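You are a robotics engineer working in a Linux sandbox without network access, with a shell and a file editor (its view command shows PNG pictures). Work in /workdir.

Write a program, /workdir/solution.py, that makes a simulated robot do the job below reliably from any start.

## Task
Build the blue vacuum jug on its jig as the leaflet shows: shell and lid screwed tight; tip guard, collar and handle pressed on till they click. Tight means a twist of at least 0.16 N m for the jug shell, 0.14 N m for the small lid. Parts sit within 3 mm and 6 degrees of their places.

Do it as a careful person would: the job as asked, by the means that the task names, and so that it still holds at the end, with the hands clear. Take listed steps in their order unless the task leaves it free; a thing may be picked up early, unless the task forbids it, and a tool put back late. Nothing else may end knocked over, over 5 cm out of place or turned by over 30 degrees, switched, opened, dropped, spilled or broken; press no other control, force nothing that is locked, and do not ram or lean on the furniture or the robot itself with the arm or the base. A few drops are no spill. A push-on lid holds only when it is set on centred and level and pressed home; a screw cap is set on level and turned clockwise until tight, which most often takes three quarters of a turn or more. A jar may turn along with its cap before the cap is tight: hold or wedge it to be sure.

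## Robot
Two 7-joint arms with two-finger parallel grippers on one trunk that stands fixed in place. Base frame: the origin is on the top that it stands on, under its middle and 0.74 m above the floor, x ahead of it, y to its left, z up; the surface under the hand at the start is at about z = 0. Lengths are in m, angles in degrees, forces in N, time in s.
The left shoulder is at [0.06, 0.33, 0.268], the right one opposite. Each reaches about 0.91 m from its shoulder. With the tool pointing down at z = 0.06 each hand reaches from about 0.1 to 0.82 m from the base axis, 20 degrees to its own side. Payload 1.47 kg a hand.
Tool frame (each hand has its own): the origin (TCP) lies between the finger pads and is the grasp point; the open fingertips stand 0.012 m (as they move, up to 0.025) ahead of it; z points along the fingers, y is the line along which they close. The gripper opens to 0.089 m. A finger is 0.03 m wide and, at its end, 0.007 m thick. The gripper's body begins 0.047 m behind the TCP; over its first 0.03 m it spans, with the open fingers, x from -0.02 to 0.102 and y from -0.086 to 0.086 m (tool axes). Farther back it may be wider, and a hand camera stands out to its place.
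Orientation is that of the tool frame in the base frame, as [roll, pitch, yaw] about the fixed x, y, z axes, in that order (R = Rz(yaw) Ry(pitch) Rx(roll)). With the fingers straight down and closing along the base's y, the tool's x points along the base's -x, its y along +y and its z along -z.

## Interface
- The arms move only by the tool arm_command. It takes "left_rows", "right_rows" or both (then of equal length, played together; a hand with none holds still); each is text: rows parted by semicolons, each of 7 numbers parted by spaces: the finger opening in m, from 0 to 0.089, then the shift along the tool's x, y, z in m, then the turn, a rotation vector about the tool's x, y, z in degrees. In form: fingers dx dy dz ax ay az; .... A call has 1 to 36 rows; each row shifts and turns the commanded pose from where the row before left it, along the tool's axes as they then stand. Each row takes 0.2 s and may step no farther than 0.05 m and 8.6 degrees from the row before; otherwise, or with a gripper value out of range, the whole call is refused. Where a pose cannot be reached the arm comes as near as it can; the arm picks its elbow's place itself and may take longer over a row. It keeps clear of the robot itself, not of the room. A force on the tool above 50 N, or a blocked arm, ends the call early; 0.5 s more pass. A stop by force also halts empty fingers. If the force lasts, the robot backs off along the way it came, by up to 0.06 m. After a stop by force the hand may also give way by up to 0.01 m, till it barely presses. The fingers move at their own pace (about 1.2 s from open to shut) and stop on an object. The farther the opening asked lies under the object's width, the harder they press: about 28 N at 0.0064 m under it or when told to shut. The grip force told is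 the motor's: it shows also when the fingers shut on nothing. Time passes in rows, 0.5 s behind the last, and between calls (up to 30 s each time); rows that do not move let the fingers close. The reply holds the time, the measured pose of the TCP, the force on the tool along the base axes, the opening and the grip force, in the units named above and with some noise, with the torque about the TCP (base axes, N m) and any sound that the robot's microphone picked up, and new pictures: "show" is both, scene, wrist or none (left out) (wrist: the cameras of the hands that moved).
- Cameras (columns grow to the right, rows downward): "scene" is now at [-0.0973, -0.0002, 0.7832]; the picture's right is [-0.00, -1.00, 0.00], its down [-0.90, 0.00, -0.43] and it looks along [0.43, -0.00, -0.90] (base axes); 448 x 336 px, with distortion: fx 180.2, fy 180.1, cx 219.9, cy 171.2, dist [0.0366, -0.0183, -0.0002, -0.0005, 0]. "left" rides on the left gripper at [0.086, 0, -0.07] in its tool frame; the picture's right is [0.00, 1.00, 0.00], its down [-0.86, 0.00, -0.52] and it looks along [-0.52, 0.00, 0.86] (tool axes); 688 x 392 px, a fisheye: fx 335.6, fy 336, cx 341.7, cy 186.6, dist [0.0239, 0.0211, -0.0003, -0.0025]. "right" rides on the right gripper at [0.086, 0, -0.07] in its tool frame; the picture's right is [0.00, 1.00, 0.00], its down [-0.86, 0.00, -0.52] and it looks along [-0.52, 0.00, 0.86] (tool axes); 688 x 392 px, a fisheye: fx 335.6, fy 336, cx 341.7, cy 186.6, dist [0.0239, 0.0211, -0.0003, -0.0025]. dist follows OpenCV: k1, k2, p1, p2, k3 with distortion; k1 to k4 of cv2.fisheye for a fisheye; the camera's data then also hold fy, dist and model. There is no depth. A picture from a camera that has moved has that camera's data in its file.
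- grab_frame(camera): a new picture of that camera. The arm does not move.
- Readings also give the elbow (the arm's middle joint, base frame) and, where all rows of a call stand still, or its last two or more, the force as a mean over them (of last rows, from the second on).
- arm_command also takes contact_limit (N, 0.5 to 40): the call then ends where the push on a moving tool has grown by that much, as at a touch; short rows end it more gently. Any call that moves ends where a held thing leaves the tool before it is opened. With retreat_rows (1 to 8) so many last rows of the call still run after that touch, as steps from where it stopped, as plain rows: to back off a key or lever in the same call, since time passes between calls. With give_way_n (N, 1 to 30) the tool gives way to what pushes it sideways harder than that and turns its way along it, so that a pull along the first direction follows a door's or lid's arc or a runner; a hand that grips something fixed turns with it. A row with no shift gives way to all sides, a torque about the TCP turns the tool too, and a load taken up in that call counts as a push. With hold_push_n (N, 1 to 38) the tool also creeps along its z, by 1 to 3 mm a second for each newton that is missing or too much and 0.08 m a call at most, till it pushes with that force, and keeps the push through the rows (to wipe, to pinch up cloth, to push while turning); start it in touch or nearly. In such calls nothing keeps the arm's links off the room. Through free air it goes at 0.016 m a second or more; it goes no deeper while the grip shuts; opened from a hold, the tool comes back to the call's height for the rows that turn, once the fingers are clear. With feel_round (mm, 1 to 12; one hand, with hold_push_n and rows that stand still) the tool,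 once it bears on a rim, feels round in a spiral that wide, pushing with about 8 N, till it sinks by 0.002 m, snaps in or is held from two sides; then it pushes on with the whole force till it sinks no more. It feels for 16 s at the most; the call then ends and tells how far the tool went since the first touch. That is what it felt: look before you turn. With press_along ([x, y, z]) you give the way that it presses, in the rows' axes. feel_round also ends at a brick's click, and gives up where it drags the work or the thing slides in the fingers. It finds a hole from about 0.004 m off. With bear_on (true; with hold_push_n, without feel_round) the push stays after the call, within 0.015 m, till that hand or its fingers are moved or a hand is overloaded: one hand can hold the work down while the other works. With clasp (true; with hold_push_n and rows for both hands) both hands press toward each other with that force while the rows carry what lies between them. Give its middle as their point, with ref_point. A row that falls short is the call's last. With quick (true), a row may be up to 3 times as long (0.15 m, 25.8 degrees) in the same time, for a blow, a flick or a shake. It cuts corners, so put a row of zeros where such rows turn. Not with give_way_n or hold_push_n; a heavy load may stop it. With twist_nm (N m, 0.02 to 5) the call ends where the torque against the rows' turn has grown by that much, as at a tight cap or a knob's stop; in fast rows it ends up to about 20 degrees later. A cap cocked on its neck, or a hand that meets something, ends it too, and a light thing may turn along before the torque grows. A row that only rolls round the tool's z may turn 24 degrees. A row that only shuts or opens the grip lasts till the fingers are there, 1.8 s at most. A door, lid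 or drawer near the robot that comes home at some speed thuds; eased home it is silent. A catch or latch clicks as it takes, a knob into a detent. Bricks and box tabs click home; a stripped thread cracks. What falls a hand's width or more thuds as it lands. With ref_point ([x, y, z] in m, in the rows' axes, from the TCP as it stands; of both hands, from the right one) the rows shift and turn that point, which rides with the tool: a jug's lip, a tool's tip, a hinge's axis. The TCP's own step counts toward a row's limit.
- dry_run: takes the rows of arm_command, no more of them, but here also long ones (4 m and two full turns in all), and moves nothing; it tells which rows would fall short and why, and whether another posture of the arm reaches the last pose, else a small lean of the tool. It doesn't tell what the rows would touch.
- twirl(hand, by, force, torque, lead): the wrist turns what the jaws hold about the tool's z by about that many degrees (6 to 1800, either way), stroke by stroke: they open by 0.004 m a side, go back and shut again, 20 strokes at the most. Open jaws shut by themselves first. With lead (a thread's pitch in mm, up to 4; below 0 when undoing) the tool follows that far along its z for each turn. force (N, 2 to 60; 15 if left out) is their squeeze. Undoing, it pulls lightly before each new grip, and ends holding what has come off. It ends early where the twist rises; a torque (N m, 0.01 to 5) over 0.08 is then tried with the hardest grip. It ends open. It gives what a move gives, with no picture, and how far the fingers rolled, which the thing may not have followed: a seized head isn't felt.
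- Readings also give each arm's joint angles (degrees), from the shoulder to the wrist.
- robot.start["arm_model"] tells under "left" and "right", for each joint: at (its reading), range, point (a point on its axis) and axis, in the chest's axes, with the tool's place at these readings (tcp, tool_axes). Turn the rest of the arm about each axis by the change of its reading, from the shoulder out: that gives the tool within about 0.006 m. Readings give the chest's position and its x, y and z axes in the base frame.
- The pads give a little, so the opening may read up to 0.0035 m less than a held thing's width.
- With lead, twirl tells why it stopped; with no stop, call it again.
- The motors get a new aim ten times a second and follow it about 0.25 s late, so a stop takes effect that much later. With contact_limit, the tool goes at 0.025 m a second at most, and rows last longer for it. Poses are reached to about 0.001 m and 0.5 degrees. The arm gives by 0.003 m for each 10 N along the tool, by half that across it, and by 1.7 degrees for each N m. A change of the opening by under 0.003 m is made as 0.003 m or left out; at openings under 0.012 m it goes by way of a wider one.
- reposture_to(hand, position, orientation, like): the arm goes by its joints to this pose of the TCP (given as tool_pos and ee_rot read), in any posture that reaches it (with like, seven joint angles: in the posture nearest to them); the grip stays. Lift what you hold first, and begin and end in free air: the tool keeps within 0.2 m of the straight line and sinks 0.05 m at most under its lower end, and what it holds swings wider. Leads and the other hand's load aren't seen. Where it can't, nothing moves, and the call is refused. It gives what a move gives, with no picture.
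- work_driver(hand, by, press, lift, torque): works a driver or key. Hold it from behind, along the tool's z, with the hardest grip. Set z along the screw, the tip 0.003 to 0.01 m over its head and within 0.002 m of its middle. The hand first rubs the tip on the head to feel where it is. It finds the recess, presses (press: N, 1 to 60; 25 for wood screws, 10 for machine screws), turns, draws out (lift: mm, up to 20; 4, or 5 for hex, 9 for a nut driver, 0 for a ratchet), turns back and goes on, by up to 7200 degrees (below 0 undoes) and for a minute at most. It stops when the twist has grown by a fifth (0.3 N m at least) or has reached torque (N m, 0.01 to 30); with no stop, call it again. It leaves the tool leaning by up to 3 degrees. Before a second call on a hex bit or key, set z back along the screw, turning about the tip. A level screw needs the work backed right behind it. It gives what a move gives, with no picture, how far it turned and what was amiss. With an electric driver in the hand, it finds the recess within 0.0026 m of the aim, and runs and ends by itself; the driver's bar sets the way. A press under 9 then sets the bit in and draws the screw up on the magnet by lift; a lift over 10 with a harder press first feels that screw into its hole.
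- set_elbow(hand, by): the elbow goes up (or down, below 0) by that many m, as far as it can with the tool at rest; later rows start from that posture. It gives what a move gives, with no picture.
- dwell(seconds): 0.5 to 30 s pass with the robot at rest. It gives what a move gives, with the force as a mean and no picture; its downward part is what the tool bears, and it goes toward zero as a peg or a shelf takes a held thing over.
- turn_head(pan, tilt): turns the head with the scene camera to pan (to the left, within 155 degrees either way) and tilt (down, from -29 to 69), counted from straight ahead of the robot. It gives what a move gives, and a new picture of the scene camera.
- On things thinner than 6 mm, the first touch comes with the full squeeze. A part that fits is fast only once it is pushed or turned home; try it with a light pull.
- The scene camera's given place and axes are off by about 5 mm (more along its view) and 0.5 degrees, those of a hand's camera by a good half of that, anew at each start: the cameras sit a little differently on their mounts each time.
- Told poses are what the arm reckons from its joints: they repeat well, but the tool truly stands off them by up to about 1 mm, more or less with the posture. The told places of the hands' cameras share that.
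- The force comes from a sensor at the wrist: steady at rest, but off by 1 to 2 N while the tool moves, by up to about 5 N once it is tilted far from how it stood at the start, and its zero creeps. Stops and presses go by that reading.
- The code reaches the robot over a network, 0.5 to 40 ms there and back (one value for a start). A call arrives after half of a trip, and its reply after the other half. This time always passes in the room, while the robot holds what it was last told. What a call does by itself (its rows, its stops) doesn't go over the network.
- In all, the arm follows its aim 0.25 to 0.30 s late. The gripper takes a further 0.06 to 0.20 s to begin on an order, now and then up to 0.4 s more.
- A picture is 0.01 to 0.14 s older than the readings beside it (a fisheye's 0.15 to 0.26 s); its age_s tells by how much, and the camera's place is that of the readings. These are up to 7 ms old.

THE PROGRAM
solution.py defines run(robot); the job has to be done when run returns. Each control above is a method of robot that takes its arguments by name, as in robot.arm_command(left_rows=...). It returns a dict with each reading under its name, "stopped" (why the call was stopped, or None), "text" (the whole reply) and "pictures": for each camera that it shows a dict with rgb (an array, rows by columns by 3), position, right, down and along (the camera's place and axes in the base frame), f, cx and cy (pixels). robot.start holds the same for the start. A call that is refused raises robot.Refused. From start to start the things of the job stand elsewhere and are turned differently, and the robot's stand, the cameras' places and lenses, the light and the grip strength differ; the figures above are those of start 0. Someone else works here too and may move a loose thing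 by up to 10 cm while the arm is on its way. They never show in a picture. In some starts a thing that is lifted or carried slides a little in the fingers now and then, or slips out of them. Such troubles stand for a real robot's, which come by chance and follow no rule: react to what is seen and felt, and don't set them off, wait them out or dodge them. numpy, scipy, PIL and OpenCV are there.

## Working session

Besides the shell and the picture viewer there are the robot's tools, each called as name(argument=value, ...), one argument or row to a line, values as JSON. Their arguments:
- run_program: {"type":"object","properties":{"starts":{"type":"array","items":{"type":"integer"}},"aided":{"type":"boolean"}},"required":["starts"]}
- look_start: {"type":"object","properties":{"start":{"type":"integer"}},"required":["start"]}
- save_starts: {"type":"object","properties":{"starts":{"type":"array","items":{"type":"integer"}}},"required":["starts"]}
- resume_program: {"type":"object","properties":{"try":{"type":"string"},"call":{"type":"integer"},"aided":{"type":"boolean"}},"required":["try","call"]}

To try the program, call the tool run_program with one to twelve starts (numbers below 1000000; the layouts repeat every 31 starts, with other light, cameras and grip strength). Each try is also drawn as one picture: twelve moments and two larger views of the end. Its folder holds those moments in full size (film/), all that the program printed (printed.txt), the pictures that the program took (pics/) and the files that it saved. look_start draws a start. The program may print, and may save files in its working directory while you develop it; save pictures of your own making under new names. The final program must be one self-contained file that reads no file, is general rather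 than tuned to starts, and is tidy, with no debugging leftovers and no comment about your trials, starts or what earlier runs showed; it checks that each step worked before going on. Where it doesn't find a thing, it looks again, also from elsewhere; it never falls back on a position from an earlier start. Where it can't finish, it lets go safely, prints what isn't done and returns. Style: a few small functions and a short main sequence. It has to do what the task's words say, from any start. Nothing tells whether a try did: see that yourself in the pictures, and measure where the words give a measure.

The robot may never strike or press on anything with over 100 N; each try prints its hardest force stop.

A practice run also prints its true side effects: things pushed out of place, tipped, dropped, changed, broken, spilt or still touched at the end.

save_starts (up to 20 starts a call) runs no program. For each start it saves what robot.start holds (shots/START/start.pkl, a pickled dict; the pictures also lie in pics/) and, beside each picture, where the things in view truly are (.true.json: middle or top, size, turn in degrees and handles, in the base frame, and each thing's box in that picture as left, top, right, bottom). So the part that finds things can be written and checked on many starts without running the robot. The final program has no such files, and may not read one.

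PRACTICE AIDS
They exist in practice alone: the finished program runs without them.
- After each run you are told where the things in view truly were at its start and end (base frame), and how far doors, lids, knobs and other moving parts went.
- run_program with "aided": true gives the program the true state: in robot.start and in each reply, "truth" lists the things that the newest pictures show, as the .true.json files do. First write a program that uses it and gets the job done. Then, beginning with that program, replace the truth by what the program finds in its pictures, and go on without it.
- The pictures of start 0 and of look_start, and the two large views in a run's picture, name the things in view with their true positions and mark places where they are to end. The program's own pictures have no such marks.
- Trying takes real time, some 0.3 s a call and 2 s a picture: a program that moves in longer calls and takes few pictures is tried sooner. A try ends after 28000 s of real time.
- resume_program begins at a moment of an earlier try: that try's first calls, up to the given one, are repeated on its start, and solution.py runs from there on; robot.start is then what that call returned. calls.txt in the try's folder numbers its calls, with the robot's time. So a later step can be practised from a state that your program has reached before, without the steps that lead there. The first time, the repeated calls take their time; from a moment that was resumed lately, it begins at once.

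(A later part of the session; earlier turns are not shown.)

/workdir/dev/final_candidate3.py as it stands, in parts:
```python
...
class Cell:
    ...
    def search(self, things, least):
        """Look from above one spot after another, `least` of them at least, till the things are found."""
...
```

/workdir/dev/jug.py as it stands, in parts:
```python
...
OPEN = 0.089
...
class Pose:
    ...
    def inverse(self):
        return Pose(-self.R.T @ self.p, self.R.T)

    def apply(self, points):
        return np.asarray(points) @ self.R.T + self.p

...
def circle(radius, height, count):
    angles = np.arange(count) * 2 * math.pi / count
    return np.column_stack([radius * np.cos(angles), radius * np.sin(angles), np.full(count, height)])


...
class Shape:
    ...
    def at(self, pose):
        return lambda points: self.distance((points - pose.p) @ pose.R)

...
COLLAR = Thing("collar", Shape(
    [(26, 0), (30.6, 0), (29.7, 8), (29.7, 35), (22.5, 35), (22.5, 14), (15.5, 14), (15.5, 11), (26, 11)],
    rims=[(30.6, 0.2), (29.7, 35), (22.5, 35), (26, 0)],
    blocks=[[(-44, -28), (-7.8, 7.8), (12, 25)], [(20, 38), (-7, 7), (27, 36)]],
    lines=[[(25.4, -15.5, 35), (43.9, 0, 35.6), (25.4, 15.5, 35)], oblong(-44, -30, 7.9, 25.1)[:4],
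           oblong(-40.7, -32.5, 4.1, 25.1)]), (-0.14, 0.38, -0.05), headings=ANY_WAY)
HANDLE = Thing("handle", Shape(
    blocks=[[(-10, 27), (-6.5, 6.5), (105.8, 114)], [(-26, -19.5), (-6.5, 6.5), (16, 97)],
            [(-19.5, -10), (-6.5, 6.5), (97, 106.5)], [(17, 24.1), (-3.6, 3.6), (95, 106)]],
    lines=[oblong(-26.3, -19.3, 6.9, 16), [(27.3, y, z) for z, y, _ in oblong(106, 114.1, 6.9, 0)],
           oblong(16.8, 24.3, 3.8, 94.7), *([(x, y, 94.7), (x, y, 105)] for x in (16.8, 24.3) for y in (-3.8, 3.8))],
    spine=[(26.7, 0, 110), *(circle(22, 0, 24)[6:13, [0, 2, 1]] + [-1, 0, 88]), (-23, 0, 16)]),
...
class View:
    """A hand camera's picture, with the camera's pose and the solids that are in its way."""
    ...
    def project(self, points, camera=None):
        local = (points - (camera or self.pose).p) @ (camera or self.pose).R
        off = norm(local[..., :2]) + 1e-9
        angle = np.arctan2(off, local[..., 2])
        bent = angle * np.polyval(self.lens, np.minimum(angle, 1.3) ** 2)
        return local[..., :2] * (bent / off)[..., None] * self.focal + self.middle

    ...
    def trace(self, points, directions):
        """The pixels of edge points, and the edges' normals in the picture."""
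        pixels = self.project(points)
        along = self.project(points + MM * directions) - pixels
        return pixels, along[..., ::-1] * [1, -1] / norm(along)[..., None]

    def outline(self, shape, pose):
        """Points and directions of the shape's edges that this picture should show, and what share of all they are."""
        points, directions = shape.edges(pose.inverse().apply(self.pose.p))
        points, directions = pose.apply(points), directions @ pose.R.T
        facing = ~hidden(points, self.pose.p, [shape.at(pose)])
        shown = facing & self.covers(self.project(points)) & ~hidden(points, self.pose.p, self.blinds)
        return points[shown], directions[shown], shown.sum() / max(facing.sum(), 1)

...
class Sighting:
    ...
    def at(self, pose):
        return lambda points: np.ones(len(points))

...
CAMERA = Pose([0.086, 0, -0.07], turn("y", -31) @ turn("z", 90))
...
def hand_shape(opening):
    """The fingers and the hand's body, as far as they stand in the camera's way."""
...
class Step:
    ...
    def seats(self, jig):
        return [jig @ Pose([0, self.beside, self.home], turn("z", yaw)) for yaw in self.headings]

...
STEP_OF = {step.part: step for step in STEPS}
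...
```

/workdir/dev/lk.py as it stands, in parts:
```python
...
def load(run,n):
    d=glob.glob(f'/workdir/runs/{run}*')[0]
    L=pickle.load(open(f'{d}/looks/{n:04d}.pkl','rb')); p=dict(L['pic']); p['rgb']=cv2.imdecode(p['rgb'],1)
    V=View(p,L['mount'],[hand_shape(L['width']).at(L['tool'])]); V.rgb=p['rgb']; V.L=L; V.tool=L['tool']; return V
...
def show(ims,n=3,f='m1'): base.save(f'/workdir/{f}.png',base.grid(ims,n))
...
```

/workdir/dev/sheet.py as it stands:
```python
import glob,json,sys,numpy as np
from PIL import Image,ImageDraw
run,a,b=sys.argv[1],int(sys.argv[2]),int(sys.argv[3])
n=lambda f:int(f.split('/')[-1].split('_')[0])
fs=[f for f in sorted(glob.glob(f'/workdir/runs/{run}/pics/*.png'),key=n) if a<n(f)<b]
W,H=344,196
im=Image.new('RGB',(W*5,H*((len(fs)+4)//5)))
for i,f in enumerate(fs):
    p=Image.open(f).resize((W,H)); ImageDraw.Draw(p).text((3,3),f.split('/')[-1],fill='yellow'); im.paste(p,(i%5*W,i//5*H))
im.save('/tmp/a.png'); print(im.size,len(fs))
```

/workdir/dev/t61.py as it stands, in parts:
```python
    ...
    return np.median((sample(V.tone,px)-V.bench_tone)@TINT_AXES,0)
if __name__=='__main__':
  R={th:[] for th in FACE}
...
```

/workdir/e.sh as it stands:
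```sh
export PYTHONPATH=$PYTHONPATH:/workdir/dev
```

View /tmp/a.png

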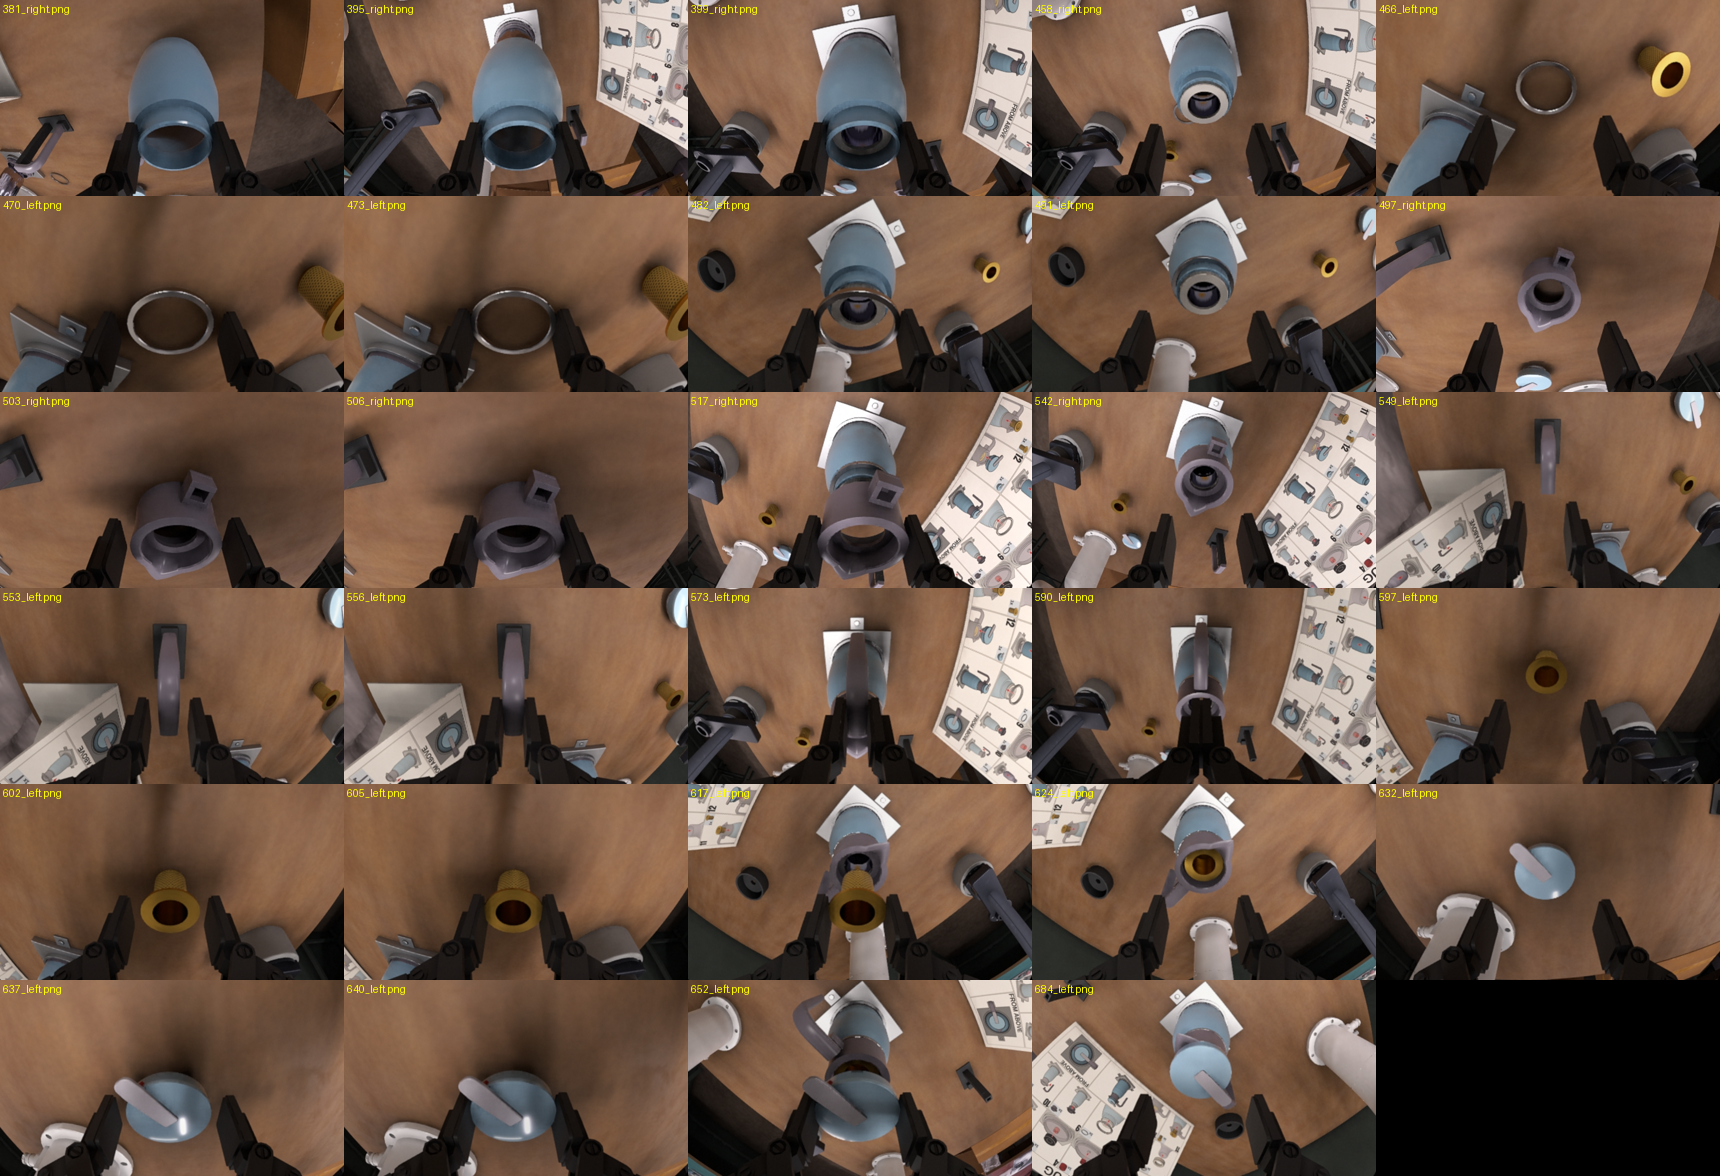

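```bash
cd /workdir && . ./e.sh; cat > dev/t71.py <<'EOF'
import sys
for run,a,b in (('093_start426',362,412),('093_start426',598,634),('093_start424',369,416),('093_start424',604,645),('090_start423',385,430),('090_start417',398,446),('093_start429',828,868)):
    rows=[l.split() for l in open(f'/workdir/runs/{run}/calls.txt')]
    t={int(r[0]):(float(r[1]),r[3][0]) for r in rows if r[0].isdigit()}
    print(run,a,' '.join(f"{t[n][0]-t[n-1][0]:.1f}{'' if t[n][1]=='a' else t[n][1]}" for n in range(a,b) if n in t))
EOF
python dev/t71.py
cat > dev/t67.py <<'EOF'
from lk import *
import json,glob
from PIL import Image
def view(D,f,mount=Pose(),bl=()):
    p=json.load(open(f'{D}{f}.json')); p['rgb']=np.array(Image.open(f'{D}{f}.png').convert('RGB'))
    V=View(p,mount,[]); tool=V.told@CAMERA.inverse(); V.blinds=[hand_shape(OPEN).at(tool),*bl]; V.rgb=p['rgb']; V.tool=tool; return V
if __name__=='__main__':
  ims=[]
  for run,jy,fs in (('093_start426',.11,('542_right','590_left','624_left','652_left','684_left')),('090_start423',.11,('553_left','604_left','635_right','662_right','708_right')),('090_start417',.11,('577_right','626_left','661_right','686_left','738_left'))):
    D=f'/workdir/runs/{run}/pics/'; jig=Pose([.28,jy,0])
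    for i,f in enumerate(fs):
        V=view(D,f); th=COLLAR if i==0 else HANDLE; seat=STEP_OF[th].seats(jig)[0]
        c=V.project(jig.apply([[0,0.015,0.14]]))[0]; s=1.6;N=340
        im=cv2.warpAffine(V.rgb,np.array([[s,0,N/2-s*c[0]],[0,s,N/2-s*c[1]]]),(N,N),flags=cv2.INTER_CUBIC)
        for t in (COLLAR,HANDLE)[:1+(i>0)]:
            pts,nr=V.trace(*V.outline(t.shape,STEP_OF[t].seats(jig)[0])[:2])
            for p in (pts-c)*s+N/2: cv2.circle(im,(int(p[0]),int(p[1])),0,(0,255,0),-1)
        cv2.putText(im,run[-3:]+' '+f,(5,20),0,.6,(255,255,0),2); ims.append(im)
  show(ims,5)
EOF
python dev/t67.py
```

```text
093_start426 362 1.4 0.9 3.0 0.9 2.1 6.6 2.1 1.4 0.9 3.1 0.9 1.9 9.8 2.1 1.4 0.9 3.1 0.9 1.9 2.1 0.8 0.7 0.8 0.7 0.8 0.8 0.7 0.8 0.7 0.8 0.7 0.8 0.7 0.8 0.7 0.8 0.7 0.8 0.8 0.8 0.7 0.8 0.7 0.8 0.8 0.7 2.2 1.3 0.0d 1.2
093_start426 598 0.8r 0.9r 1.5 0.8 1.2 2.1 7.0 2.1 1.2 1.0 3.1 1.0 0.7 2.1 6.4 0.8 0.9 0.8 0.7 0.8 0.7 0.8 0.9 0.8 0.8 0.7 0.8 0.7 0.8 2.1 1.4 0.0d 1.2 1.1 0.8 2.6r
093_start424 369 0.9 3.0 0.9 1.6 7.1 2.2 1.3 1.0 3.0 0.9 0.8 1.9 7.1 2.2 1.1 1.0 3.1 1.0 1.6 2.9 0.7 0.8 0.8 0.7 0.8 0.7 0.8 0.7 0.8 0.8 0.7 0.8 0.7 0.8 0.8 0.7 0.8 0.7 0.8 0.7 0.8 0.8 0.7 2.2 1.1 0.1d 1.1
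093_start424 604 4.6 2.1 1.4 1.0 3.1 0.9 1.6 6.7 2.2 1.4 0.9 3.0 0.9 0.8 1.9 3.1 0.7 0.8 0.7 0.8 0.7 0.8 0.7 0.8 0.8 0.7 0.8 0.7 0.8 0.8 0.7 0.8 0.7 0.8 2.1 1.2 0.0d 1.2 1.1 0.8 3.3r
090_start423 385 2.9 1.0 0.7 1.9 7.0 2.1 1.4 0.9 3.0 0.9 2.1 6.6 2.1 1.2 1.0 2.9 1.0 0.7 1.9 2.2 0.7 0.8 0.7 0.8 0.7 0.8 0.7 0.8 0.7 0.8 0.7 0.8 0.8 0.7 0.8 0.8 0.8 0.7 0.8 0.7 0.8 2.1 1.4 0.0d 1.2
090_start417 398 3.0 0.9 2.1 6.7 2.1 1.2 0.9 2.9 1.0 0.7 2.1 6.5 2.1 1.2 0.9 3.1 0.9 0.7 1.9 2.1 0.8 0.7 0.7 0.8 0.7 0.8 0.7 0.7 0.8 0.7 0.7 0.8 0.7 0.7 0.8 0.7 0.8 0.7 0.7 0.8 0.7 0.7 0.8 0.7 0.8 2.1 1.3 0.1d
093_start429 828 0.9r 0.9r 1.6 0.8 1.3 2.0 8.2 2.2 1.4 1.0 3.0 1.0 0.8 2.2 6.3 0.8 0.8 0.8 0.8 0.8 0.8 0.8 0.8 0.9 0.8 1.0 0.8 0.9 0.8 0.8 0.8 0.8 2.2 1.1 0.1d 1.2 1.2 0.8 2.5r 1.7r
```

View /workdir/m1.png

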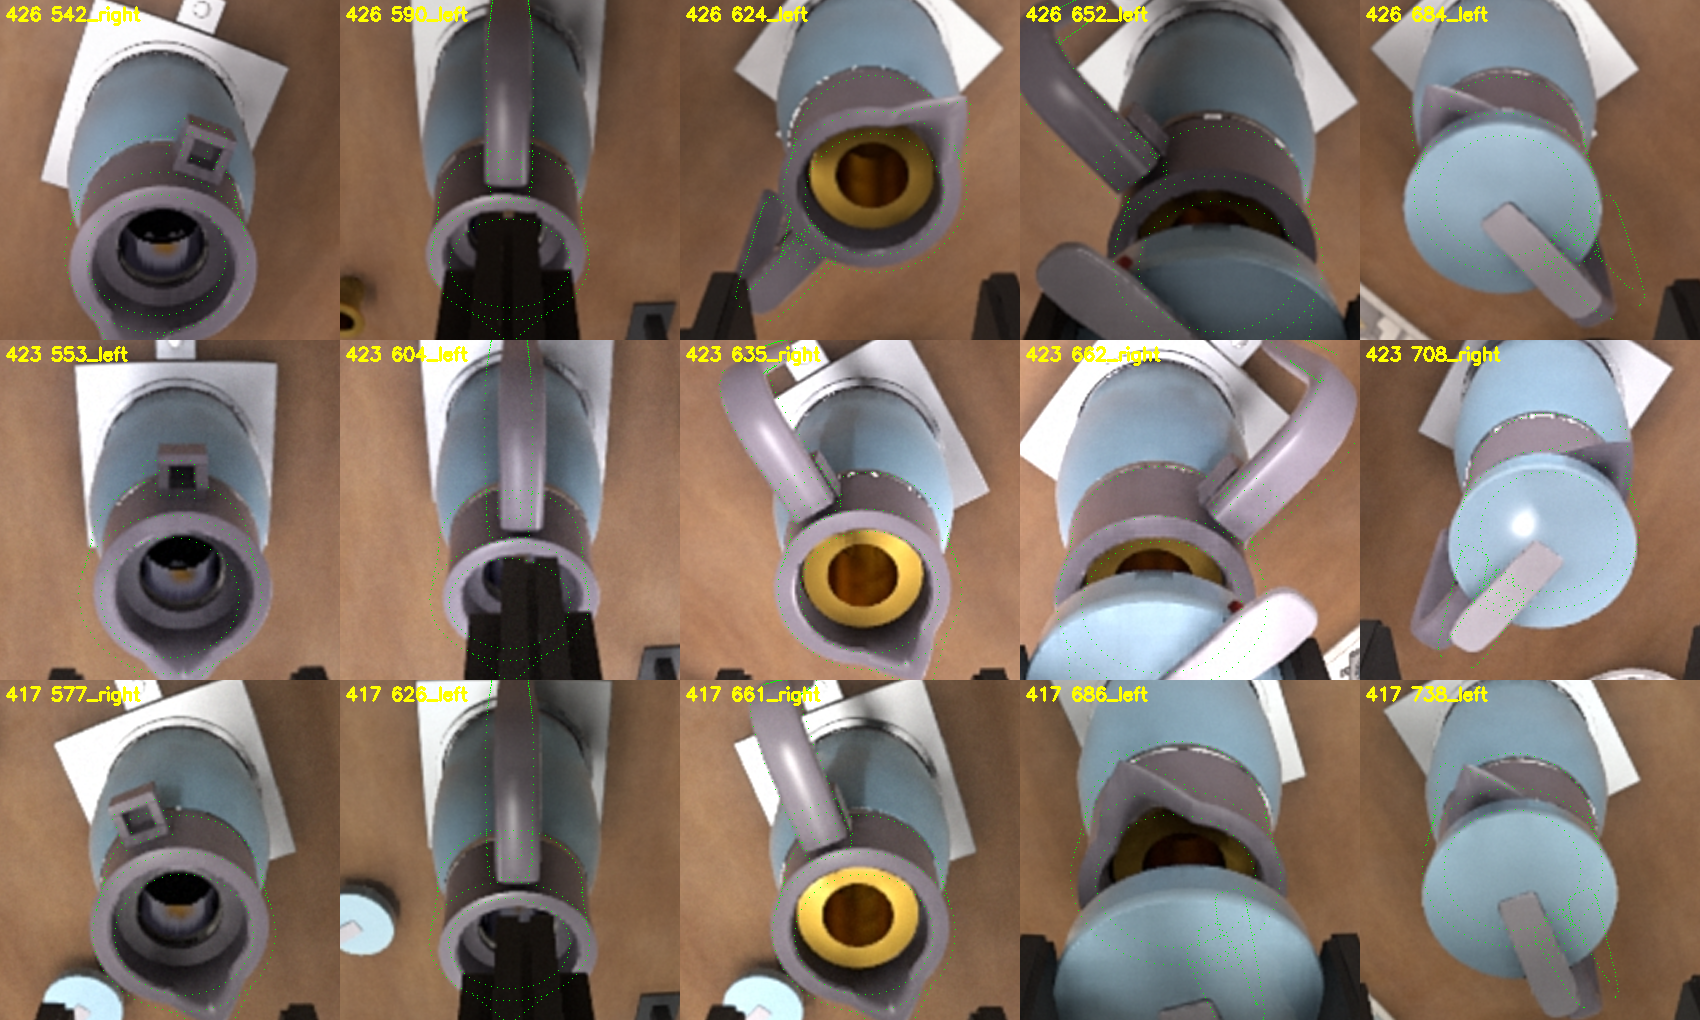

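```bash
cd /workdir && cat > solution.py <<'EOF'
def run(robot):
    s=robot.start
    for h in ('left','right'): print(h,s[h+'_ee_rot'],s[h+'_moment'],s[h+'_force'],s[h+'_grip_width'],s[h+'_gripper_force'],s[h+'_joint angles'])
    r=robot.grab_frame(camera='scene')
    print([(t['name'],t['yaw']) for t in r.get('truth',[]) if t['name'] in ('small base cap','jug shell')])
EOF
sed -n 404,412p runs/093_start426/calls.txt
```

```text
404 611.0 s arm_command
405 611.8 s arm_command
406 612.6 s arm_command
407 613.3 s arm_command
408 615.5 s arm_command
409 616.8 s arm_command
410 616.8 s dry_run
411 618.0 s arm_command
412 619.1 s arm_command
```

resume_program(
  try="093_start426",
  call=407,
  aided=true,
)

```text
start 426: the program ran to its end; ended at 613 s after 1 calls; force stops 0; side effects: asm shell is still touched; picture: runs/094_start426/film.png
truly, at the start (base frame, m): small base cap middle [0.205, 0.259, 0.01], turned -157.0 degrees; rubber cushion middle [0.399, 0.476, 0.006], turned -155.0 degrees; glass liner middle [0.405, 0.38, 0.072], turned -90.0 degrees; neck gasket middle [0.4, 0.212, 0.006], turned 100.0 degrees; trim ring middle [0.214, -0.008, 0.002], turned 166.0 degrees; short strainer middle [0.142, -0.093, 0.021], turned 91.0 degrees; tip guard middle [0.338, 0.263, 0.006], turned 40.0 degrees; jug shell middle [0.439, 0.069, 0.042], turned 37.0 degrees; spout collar middle [0.349, -0.287, 0.018], turned 152.0 degrees; jug handle middle [0.415, -0.151, 0.064], turned 90.0 degrees; small lid middle [0.175, -0.233, 0.016], turned -56.0 degrees; leaflet middle [0.584, 0.11, 0.133], turned -90.0 degrees
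truly, at the end (base frame, m): small base cap middle [0.28, 0.11, 0.022], turned -156.0 degrees; rubber cushion middle [0.28, 0.11, 0.028], turned 111.0 degrees; glass liner middle [0.28, 0.11, 0.094], turned -151.0 degrees; neck gasket middle [0.281, 0.112, 0.16], turned 97.0 degrees; trim ring middle [0.214, -0.008, 0.002], turned 166.0 degrees; short strainer middle [0.142, -0.093, 0.021], turned 91.0 degrees; tip guard middle [0.28, 0.11, 0.028], turned 2.0 degrees; jug shell middle [0.281, 0.111, 0.093], turned 55.0 degrees; spout collar middle [0.349, -0.287, 0.018], turned 152.0 degrees; jug handle middle [0.415, -0.151, 0.064], turned 90.0 degrees; small lid middle [0.175, -0.233, 0.016], turned -56.0 degrees; leaflet middle [0.584, 0.11, 0.133], turned -90.0 degrees
left [-180.0, 0.2, -0.1] [0.12, -0.06, 0.01] [-0.4, -0.8, 0.7] 0.0473 0.1 [-5.8, -39.5, -0.4, 129.2, -0.2, 90.4, -6.2]
right [179.3, -0.2, 73.5] [-0.06, 0.03, 0.43] [-0.9, -2.0, 3.9] 0.0508 26.9 [46.0, 8.2, 18.3, 117.4, -3.9, 54.7, -7.0]
[('small base cap', -156.0), ('jug shell', 55.0)]
```

resume_program(
  try="093_start426",
  call=412,
  aided=true,
)

```text
start 426: the program ran to its end; ended at 619 s after 1 calls; force stops 0; side effects: none; picture: runs/095_start426/film.png
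truly, at the start (base frame, m): small base cap middle [0.205, 0.259, 0.01], turned -157.0 degrees; rubber cushion middle [0.399, 0.476, 0.006], turned -155.0 degrees; glass liner middle [0.405, 0.38, 0.072], turned -90.0 degrees; neck gasket middle [0.4, 0.212, 0.006], turned 100.0 degrees; trim ring middle [0.214, -0.008, 0.002], turned 166.0 degrees; short strainer middle [0.142, -0.093, 0.021], turned 91.0 degrees; tip guard middle [0.338, 0.263, 0.006], turned 40.0 degrees; jug shell middle [0.439, 0.069, 0.042], turned 37.0 degrees; spout collar middle [0.349, -0.287, 0.018], turned 152.0 degrees; jug handle middle [0.415, -0.151, 0.064], turned 90.0 degrees; small lid middle [0.175, -0.233, 0.016], turned -56.0 degrees; leaflet middle [0.584, 0.11, 0.133], turned -90.0 degrees
truly, at the end (base frame, m): small base cap middle [0.28, 0.11, 0.022], turned -154.0 degrees; glass liner middle [0.279, 0.109, 0.094], turned -149.0 degrees; neck gasket middle [0.28, 0.11, 0.159], turned 99.0 degrees; trim ring middle [0.214, -0.008, 0.002], turned 166.0 degrees; short strainer middle [0.142, -0.093, 0.021], turned 91.0 degrees; jug shell middle [0.28, 0.11, 0.092], turned 57.0 degrees; spout collar middle [0.349, -0.287, 0.018], turned 152.0 degrees; jug handle middle [0.415, -0.151, 0.064], turned 90.0 degrees; small lid middle [0.175, -0.233, 0.016], turned -56.0 degrees; leaflet middle [0.584, 0.11, 0.133], turned -90.0 degrees
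left [-180.0, 0.2, -0.1] [0.1, -0.06, 0.01] [-0.4, -0.7, 0.6] 0.0473 0.1 [-5.8, -39.5, -0.4, 129.2, -0.2, 90.4, -6.2]
right [179.3, -0.4, 74.3] [0.06, 0.05, -0.01] [0.3, -0.4, -0.5] 0.0601 0.1 [45.4, 4.2, 18.8, 112.5, -2.2, 63.1, -9.1]
[('small base cap', -154.0), ('jug shell', 57.0)]
```

```bash
cd /workdir && cp dev/final_candidate3.py solution.py && cat > dev/t72.py <<'EOF'
import glob,sys,re,numpy as np
wrap=lambda a:(a+180)%360-180
R=[];S=[]
for run in sorted(sum([glob.glob(f'/workdir/runs/{p}*') for p in sys.argv[1:]],[])):
    L=open(run+'/log.txt').read().splitlines(); step=None; prev=None; seq=[]
    for l in L:
        m=re.search(r'=== STEP (.*)',l)
        if m: step=m.group(1)
        m=re.search(r"\] \[([^\]]*)\] q7 \S+ F \[([^\]]*)\] M \[([^\]]*)\]",l)
        if not m: continue
        yaw=float(m.group(1).split(',')[2]); M=float(m.group(3).split(',')[2])
        single=" 1 {'hold_push_n': 5}" in l
        if step in('shell','lid') and 'give_way' in l and prev[2]:
            R.append((step[0],round(prev[1]*100),round(wrap(yaw-prev[0]),1),round(M*100)))
            s=np.array(seq[:-2]); S+=list(s[1:-1]-(s[:-2]+s[2:])/2) if len(s)>3 else []
        seq=seq+[M] if single else []
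        prev=yaw,M,single
print(sorted(r for r in R if r[0]=='s')); print(sorted(r for r in R if r[0]=='l'))
S=np.array(S); print(len(S),S.std(),np.sort(S)[:8].round(2),np.sort(S)[-8:].round(2))
EOF
. ./e.sh; python dev/t72.py 085 086 087 091; sed -n '/STEP shell/,/STEP trim/p' runs/091_start417/log.txt | tail -22 | cut -c1-200
```

```text
[('s', 2, -0.6, 0), ('s', 3, 0.0, -1), ('s', 36, 0.6, 12), ('s', 37, 0.0, 0), ('s', 37, 0.0, 2), ('s', 37, 0.0, 4), ('s', 37, 0.1, 4), ('s', 37, 0.9, 9), ('s', 37, 0.9, 13), ('s', 37, 1.0, 17), ('s', 38, 0.0, 4), ('s', 38, 0.5, -4), ('s', 38, 0.7, 9), ('s', 38, 0.9, 8), ('s', 39, 1.0, 9), ('s', 40, 0.0, 0), ('s', 40, 0.0, 8), ('s', 40, 0.1, 1), ('s', 40, 0.8, 13), ('s', 40, 0.8, 15), ('s', 41, 0.1, 1), ('s', 41, 0.6, -3), ('s', 41, 0.8, 13), ('s', 41, 0.9, 12), ('s', 41, 0.9, 13), ('s', 42, 0.5, -3), ('s', 42, 0.5, 18), ('s', 42, 0.9, 8), ('s', 43, 0.1, 2), ('s', 43, 0.5, -3), ('s', 44, 0.0, 3), ('s', 45, 0.9, 11), ('s', 46, 0.4, 1), ('s', 46, 0.9, 14), ('s', 48, 0.0, 2), ('s', 54, 1.2, 14), ('s', 57, 0.6, -3), ('s', 60, 0.5, 0), ('s', 61, 0.5, -3), ('s', 66, 0.5, -2)]
[('l', 36, 0.8, 12), ('l', 37, 0.5, 6), ('l', 37, 0.6, 11), ('l', 37, 0.9, 9), ('l', 38, 0.1, 8), ('l', 38, 0.4, 11), ('l', 38, 0.7, 9), ('l', 39, 0.4, 9), ('l', 39, 0.6, 8), ('l', 39, 0.6, 10), ('l', 39, 0.6, 13), ('l', 39, 0.7, 11), ('l', 39, 0.8, 7), ('l', 39, 0.8, 8), ('l', 40, 0.1, 2), ('l', 40, 0.2, 5), ('l', 42, 0.6, 10), ('l', 42, 0.6, 11), ('l', 42, 0.7, 16), ('l', 43, 0.5, 14), ('l', 43, 0.6, 10), ('l', 44, 0.8, 5), ('l', 45, 0.4, -8), ('l', 46, 0.6, -6), ('l', 46, 0.8, 9), ('l', 46, 0.9, 15), ('l', 47, 0.5, -4), ('l', 47, 0.5, -3), ('l', 47, 0.8, 17), ('l', 48, 0.8, 17), ('l', 49, 0.8, 11), ('l', 52, 0.7, -6), ('l', 56, 0.2, 2), ('l', 74, 0.7, -3)]
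1641 0.016845139736658958 [-0.12 -0.11 -0.09 -0.08 -0.07 -0.07 -0.07 -0.06] [0.06 0.06 0.06 0.06 0.06 0.07 0.07 0.08]
419  864s    . arm r 1 {'hold_push_n': 5} 661.2 [0.2797, 0.1119, 0.1692] [179.5, 0.4, 96.0] q7 -29.2 F [0.4, -4.3, 6.7] M [0.01, 0.19, 0.23] w 0.0507 17.1 
420  866s    . arm r 1 {'hold_push_n': 5} 662.0 [0.2797, 0.112, 0.1692] [179.5, 0.4, 95.1] q7 -28.3 F [0.7, -3.5, 4.8] M [0.04, 0.17, 0.24] w 0.0507 16.5 
421  869s    . arm r 1 {'hold_push_n': 5} 662.7 [0.2797, 0.112, 0.1692] [179.5, 0.4, 94.4] q7 -27.5 F [0.7, -3.6, 4.9] M [0.07, 0.15, 0.26] w 0.0507 16.9 
422  871s    . arm r 1 {'hold_push_n': 5} 663.5 [0.2797, 0.1119, 0.1692] [179.5, 0.4, 93.1] q7 -26.3 F [0.3, -3.3, 4.7] M [0.03, 0.11, 0.26] w 0.0507 16.6 
423  873s    . arm r 1 {'hold_push_n': 5} 664.2 [0.2797, 0.112, 0.1692] [179.5, 0.4, 92.3] q7 -25.5 F [0.6, -3.4, 4.9] M [0.05, 0.16, 0.28] w 0.0507 16.6 
424  875s    . arm r 1 {'hold_push_n': 5} 664.9 [0.2797, 0.1118, 0.1692] [179.5, 0.4, 91.4] q7 -24.6 F [0.6, -1.3, 4.1] M [0.03, 0.16, 0.28] w 0.0507 16.7 
425  877s    . arm r 1 {'hold_push_n': 5} 665.7 [0.2798, 0.1119, 0.1691] [179.5, 0.4, 90.1] q7 -23.4 F [0.3, -4.2, 6.5] M [0.03, 0.22, 0.29] w 0.0507 16.7 
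426  879s    . arm r 1 {'hold_push_n': 5} 666.4 [0.2798, 0.1119, 0.1691] [179.5, 0.4, 89.2] q7 -22.4 F [0.2, -3.3, 4.5] M [0.04, 0.15, 0.29] w 0.0507 16.9 
427  882s    . arm r 1 {'hold_push_n': 5} 667.1 [0.2799, 0.1119, 0.1691] [179.5, 0.4, 88.2] q7 -21.5 F [0.5, -3.4, 4.8] M [0.05, 0.19, 0.29] w 0.0507 16.9 
428  884s    . arm r 1 {'hold_push_n': 5} 667.9 [0.2799, 0.1119, 0.1691] [179.5, 0.4, 87.2] q7 -20.5 F [0.4, -3.3, 4.7] M [0.03, 0.19, 0.3] w 0.0507 16.6 
429  886s    . arm r 1 {'hold_push_n': 5} 668.6 [0.28, 0.1119, 0.1691] [179.5, 0.4, 86.2] q7 -19.6 F [-0.1, -3.1, 4.9] M [0.02, 0.12, 0.3] w 0.0507 16.3 
430  888s    . arm r 1 {'hold_push_n': 5} 669.4 [0.28, 0.112, 0.1691] [179.5, 0.4, 85.3] q7 -18.6 F [-0.2, -4.0, 6.5] M [0.0, 0.19, 0.3] w 0.0507 16.7 
431  890s    . arm r 1 {'hold_push_n': 5} 670.1 [0.28, 0.1122, 0.1691] [179.5, 0.4, 84.4] q7 -17.7 F [0.1, -3.3, 4.5] M [0.11, 0.11, 0.37] w 0.0507 16.5 
432  897s    . arm r 8 {'hold_push_n': 1, 'give_way_n': 1} 672.2 [0.2799, 0.1114, 0.1688] [179.5, 0.3, 84.4] q7 -17.8 F [-0.1, -1.0, 3.2] M [0.06, 0.12, 0.02] w 0.0507 17.0 
433  899s    . arm r 2  673.6 [0.28, 0.1112, 0.1677] [179.5, 0.3, 84.4] q7 -17.8 F [0.8, -0.6, 0.8] M [0.07, 0.12, -0.01] w 0.06 0.0 
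434  900s    . arm r 3  674.7 [0.28, 0.1111, 0.1793] [179.5, 0.3, 84.5] q7 -18.1 F [0.8, -0.5, 0.5] M [0.05, 0.11, -0.01] w 0.06 0.2 
435  901s    . arm r 3  675.9 [0.2797, 0.1119, 0.2246] [179.5, 0.3, 84.5] q7 -19.0 F [1.1, -0.6, 0.0] M [0.08, 0.15, -0.01] w 0.06 0.0 
436  903s    . arm r 1 {'show': 'wrist'} 676.6 [0.2795, 0.112, 0.2249] [179.5, 0.3, 84.5] q7 -18.9 F [0.8, -0.4, 0.5] M [0.05, 0.11, -0.01] w 0.06 0.1 
436  903s inspect shell True [0.74] [-0.1 -0.3  1.7] t0.7 y0.0 | err [-0.2  1.7  1.9] truth t0 y34.0
437  904s    . rep r 1  678.1 [0.4037, -0.1465, 0.3126] [176.6, 1.1, 41.6] q7 -13.1 F [0.9, -0.6, 0.3] M [0.06, 0.11, -0.01] w 0.06 0.0 
438  906s    . rep r 1  680.1 [0.3307, -0.3593, 0.3599] [-179.9, 0.0, 0.0] q7 -6.2 F [0.9, -0.8, 0.5] M [0.1, 0.12, -0.01] w 0.06 0.0 
438  906s === STEP trim ring
```

```bash
cd /workdir && sed -n '/^def hidden/,/^class Sighting/p' src/3_vision.py | head -230
```

```text
(no output)
```

```bash
cd /workdir && . ./e.sh && python dev/sheet.py 093_start431 190 620
```

```text
(1720, 1764) 43
```

View /tmp/a.png

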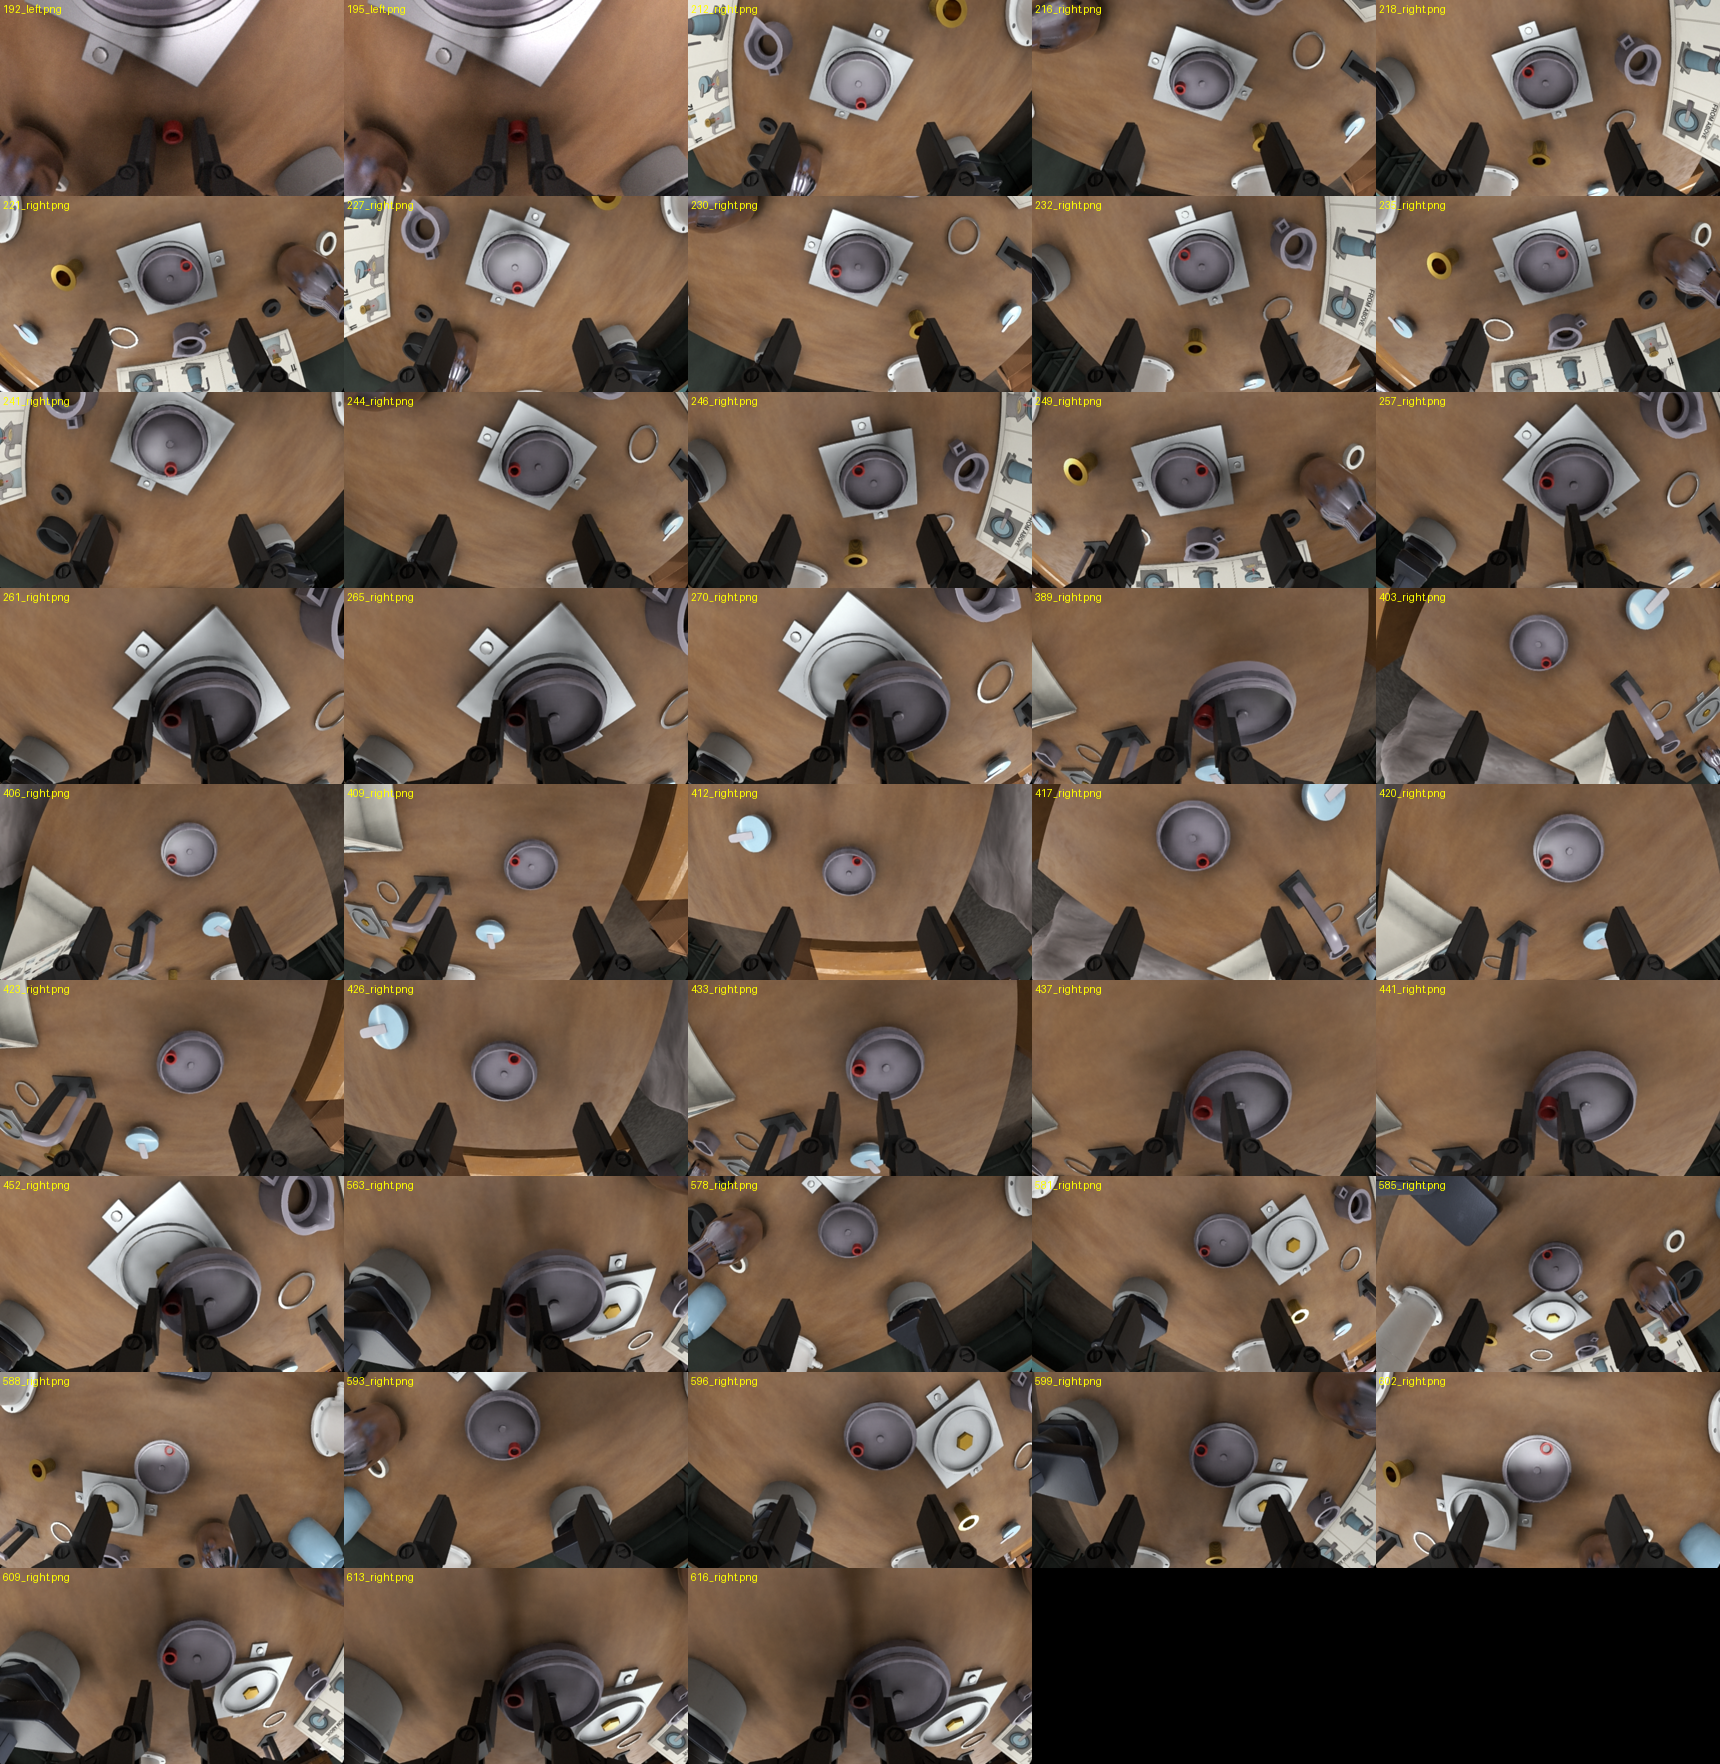

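```bash
cd /workdir && grep -n "^def \|^class \|    def " src/3_vision.py src/1_geometry.py | tr '\n' ';' | cut -c1-3000; echo; sed -n '/^def hidden/,/^$/p' src/*.py; sed -n '/    def outline/,/    def likeness/p' src/3_vision.py | head -120
```

```text
src/3_vision.py:8:def sample(image, pixels):;src/3_vision.py:15:def square(reach, step):;src/3_vision.py:21:def bench_grid(spans, level, cell):;src/3_vision.py:26:def edge_field(tone, floor):;src/3_vision.py:35:def adjust(misfit, count):;src/3_vision.py:46:class View:;src/3_vision.py:49:    def __init__(self, picture, mount, blinds):;src/3_vision.py:59:    def project(self, points, camera=None):;src/3_vision.py:66:    def covers(self, pixels):;src/3_vision.py:69:    def claim(self, shape, pose):;src/3_vision.py:76:    def discount(self, shape, pose):;src/3_vision.py:82:    def trace(self, points, directions):;src/3_vision.py:88:    def outline(self, shape, pose):;src/3_vision.py:96:    def evidence(self, pixels, normals):;src/3_vision.py:102:    def match(self, pixels, normals, reach):;src/3_vision.py:112:    def misfit(self, shape, pose, reach):;src/3_vision.py:120:    def agreement(self, shape, pose, sight=0.25):;src/3_vision.py:125:    def support(self, shape, pose, shifts):;src/3_vision.py:130:    def fit(self, shape, pose, play, frame=None):;src/3_vision.py:135:        def moved(x):;src/3_vision.py:144:    def gaps(self):;src/3_vision.py:149:    def likeness(self, shape, middles, turns, slack):;src/3_vision.py:161:    def locate(self, thing, pose, reach, spins=None):;src/3_vision.py:170:    def plan(self, level, cell):;src/3_vision.py:183:    def bench_tone(self):;src/3_vision.py:187:    def guesses(self, thing, rest, tint):;src/3_vision.py:221:class Sighting:;src/3_vision.py:225:    def __init__(self, view, shape,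 pose):;src/3_vision.py:237:    def edges(self, eye):;src/3_vision.py:240:    def at(self, pose):;src/3_vision.py:243:    def turned(self, view, pose):;src/3_vision.py:252:def slide(shape, poses, shifts, views):;src/3_vision.py:259:def confirm(thing, pose, views):;src/3_vision.py:269:def find(thing, views, hints=()):;src/3_vision.py:286:def scatter(thing, low, high, count, rng):;src/3_vision.py:288:    def shaken(turns):;src/3_vision.py:303:def hunt(thing, views, low, high):;src/3_vision.py:305:    def score(middles, turns, slack):;src/3_vision.py:327:def fit_all(shape, pose, views):;src/3_vision.py:329:    def moved(x):;src/3_vision.py:338:def agreed(thing, pose, views):;src/3_vision.py:344:def too_blue(thing, pose, views):;src/3_vision.py:354:def rating(thing, pose, views, solids):;src/3_vision.py:365:def calibrate(views, jig):;src/3_vision.py:367:    def state(x):;src/3_vision.py:371:    def errors(x):;src/1_geometry.py:27:class Trouble(Exception):;src/1_geometry.py:33:def turn(axis, degrees):;src/1_geometry.py:37:def tool_down(yaw, lean=0.0):;src/1_geometry.py:42:def heading(vector):;src/1_geometry.py:46:def wrap(degrees):;src/1_geometry.py:50:def norm(vectors):;src/1_geometry.py:56:class Pose:;src/1_geometry.py:60:    def __post_init__(self):;src/1_geometry.py:63:    def __matmul__(self, other):;src/1_geometry.py:66:    def inverse(self):;src/1_geometry.py:69:    def apply(self, points):;src/1_geometry.py:72:    def shifted(se

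def hidden(points, eye, solids):
    """Which points have one of the solids between them and the eye."""
    blocked, lengths = np.zeros(len(points), bool), norm(eye - points)
    for solid in solids:
        rays, along = np.arange(len(points)), np.full(len(points), 1.2 * MM)
        while len(rays):
            gaps = solid(points[rays] + (eye - points[rays]) * (along / lengths[rays])[:, None])
            blocked[rays[gaps < -0.5 * MM]] = True
            along = along + np.maximum(gaps, 0.3 * MM + 0.02 * along)
            going = ~blocked[rays] & (along < lengths[rays] - 0.02)
            rays, along = rays[going], along[going]
    return blocked

    def outline(self, shape, pose):
        """Points and directions of the shape's edges that this picture should show, and what share of all they are."""
        points, directions = shape.edges(pose.inverse().apply(self.pose.p))
        points, directions = pose.apply(points), directions @ pose.R.T
        facing = ~hidden(points, self.pose.p, [shape.at(pose)])
        shown = facing & self.covers(self.project(points)) & ~hidden(points, self.pose.p, self.blinds)
        return points[shown], directions[shown], shown.sum() / max(facing.sum(), 1)

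    def evidence(self, pixels, normals):
        """How clearly an edge with the given normal runs through each pixel (-1 to 1), and its contrast."""
        field_here = sample(self.field, pixels)
        nx, ny = normals[..., 0], normals[..., 1]
        return field_here[..., 0] * (nx * nx - ny * ny) + field_here[..., 1] * 2 * nx * ny, field_here[..., 2]

    def match(self, pixels, normals, reach):
        """For each pixel, how far along its normal the nearest edge lies (nan beyond `reach`)."""
        offsets = np.arange(-reach - 0.5, reach + 0.6, 0.5)
        clear, contrast = self.evidence(pixels[:, None] + offsets[:, None] * normals[:, None], normals[:, None])
        before, here, after = contrast[:, :-2], contrast[:, 1:-1], contrast[:, 2:]
        peak = (here > before) & (here >= after) & (clear[:, 1:-1] > 0.3)
        exact = offsets[1:-1] + 0.25 * (before - after) / np.minimum(before - 2 * here + after, -1e-9)
        nearest = np.where(peak, abs(exact), np.inf).argmin(1)
        return np.where(peak.any(1), exact[np.arange(len(pixels)), nearest], np.nan)

    def misfit(self, shape, pose, reach):
        """A function that tells how far the edges seen lie from the shape's, for another pose of it or the camera."""
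        points, directions, _ = self.outline(shape, pose)
        pixels, normals = self.trace(points, directions)
        seen = pixels + self.match(pixels, normals, reach)[:, None] * normals
        points, normals, seen = (a[np.isfinite(seen[:, 0])] for a in (pose.inverse().apply(points), normals, seen))
        return lambda other, camera=None: ((self.project(other.apply(points), camera) - seen) * normals).sum(1)

    def agreement(self, shape, pose, sight=0.25):
        """The share of the shape's edges that the picture shows in place; nan if under `sight` of them are in view."""
        points, directions, shown = self.outline(shape, pose)
        return (abs(self.match(*self.trace(points, directions), 1.5)) < 1).mean() if shown > sight else math.nan

    def support(self, shape, pose, shifts):
        """For each shift of the pose, how clearly the picture has edges where the shape's would be."""
        points, directions, _ = self.outline(shape, pose)
        return self.evidence(*self.trace(points + shifts[:, None], directions))[0].sum(1) / max(len(points), 1)

    def fit(self, shape, pose, play, frame=None):
        """Fit the pose to the nearest edges; `play` is how far it may shift along and turn about the frame's axes."""
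        frame = frame or Pose(pose.p)
        local = frame.inverse() @ pose

        def moved(x):
            return frame @ nudged(Pose([0, 0, 0]), play * x) @ local

        for reach in (3, 2, 1.5):
            misfit = self.misfit(shape, pose, reach)
            pose = moved(adjust(lambda x: misfit(moved(x)), 6))
        return pose

    @cached_property
    def gaps(self):
        """For each of twelve directions, how far each pixel is from an edge that runs that way; nan if not free."""
        plain = [np.uint8(self.field[..., :2] @ way[:2] * self.free < 0.6) for way in circle(1, 0, 12)]
        return np.where(self.free, [cv2.distanceTransform(mask, cv2.DIST_L2, 3) for mask in plain], np.nan)

    def likeness(self, shape, middles, turns, slack):
```

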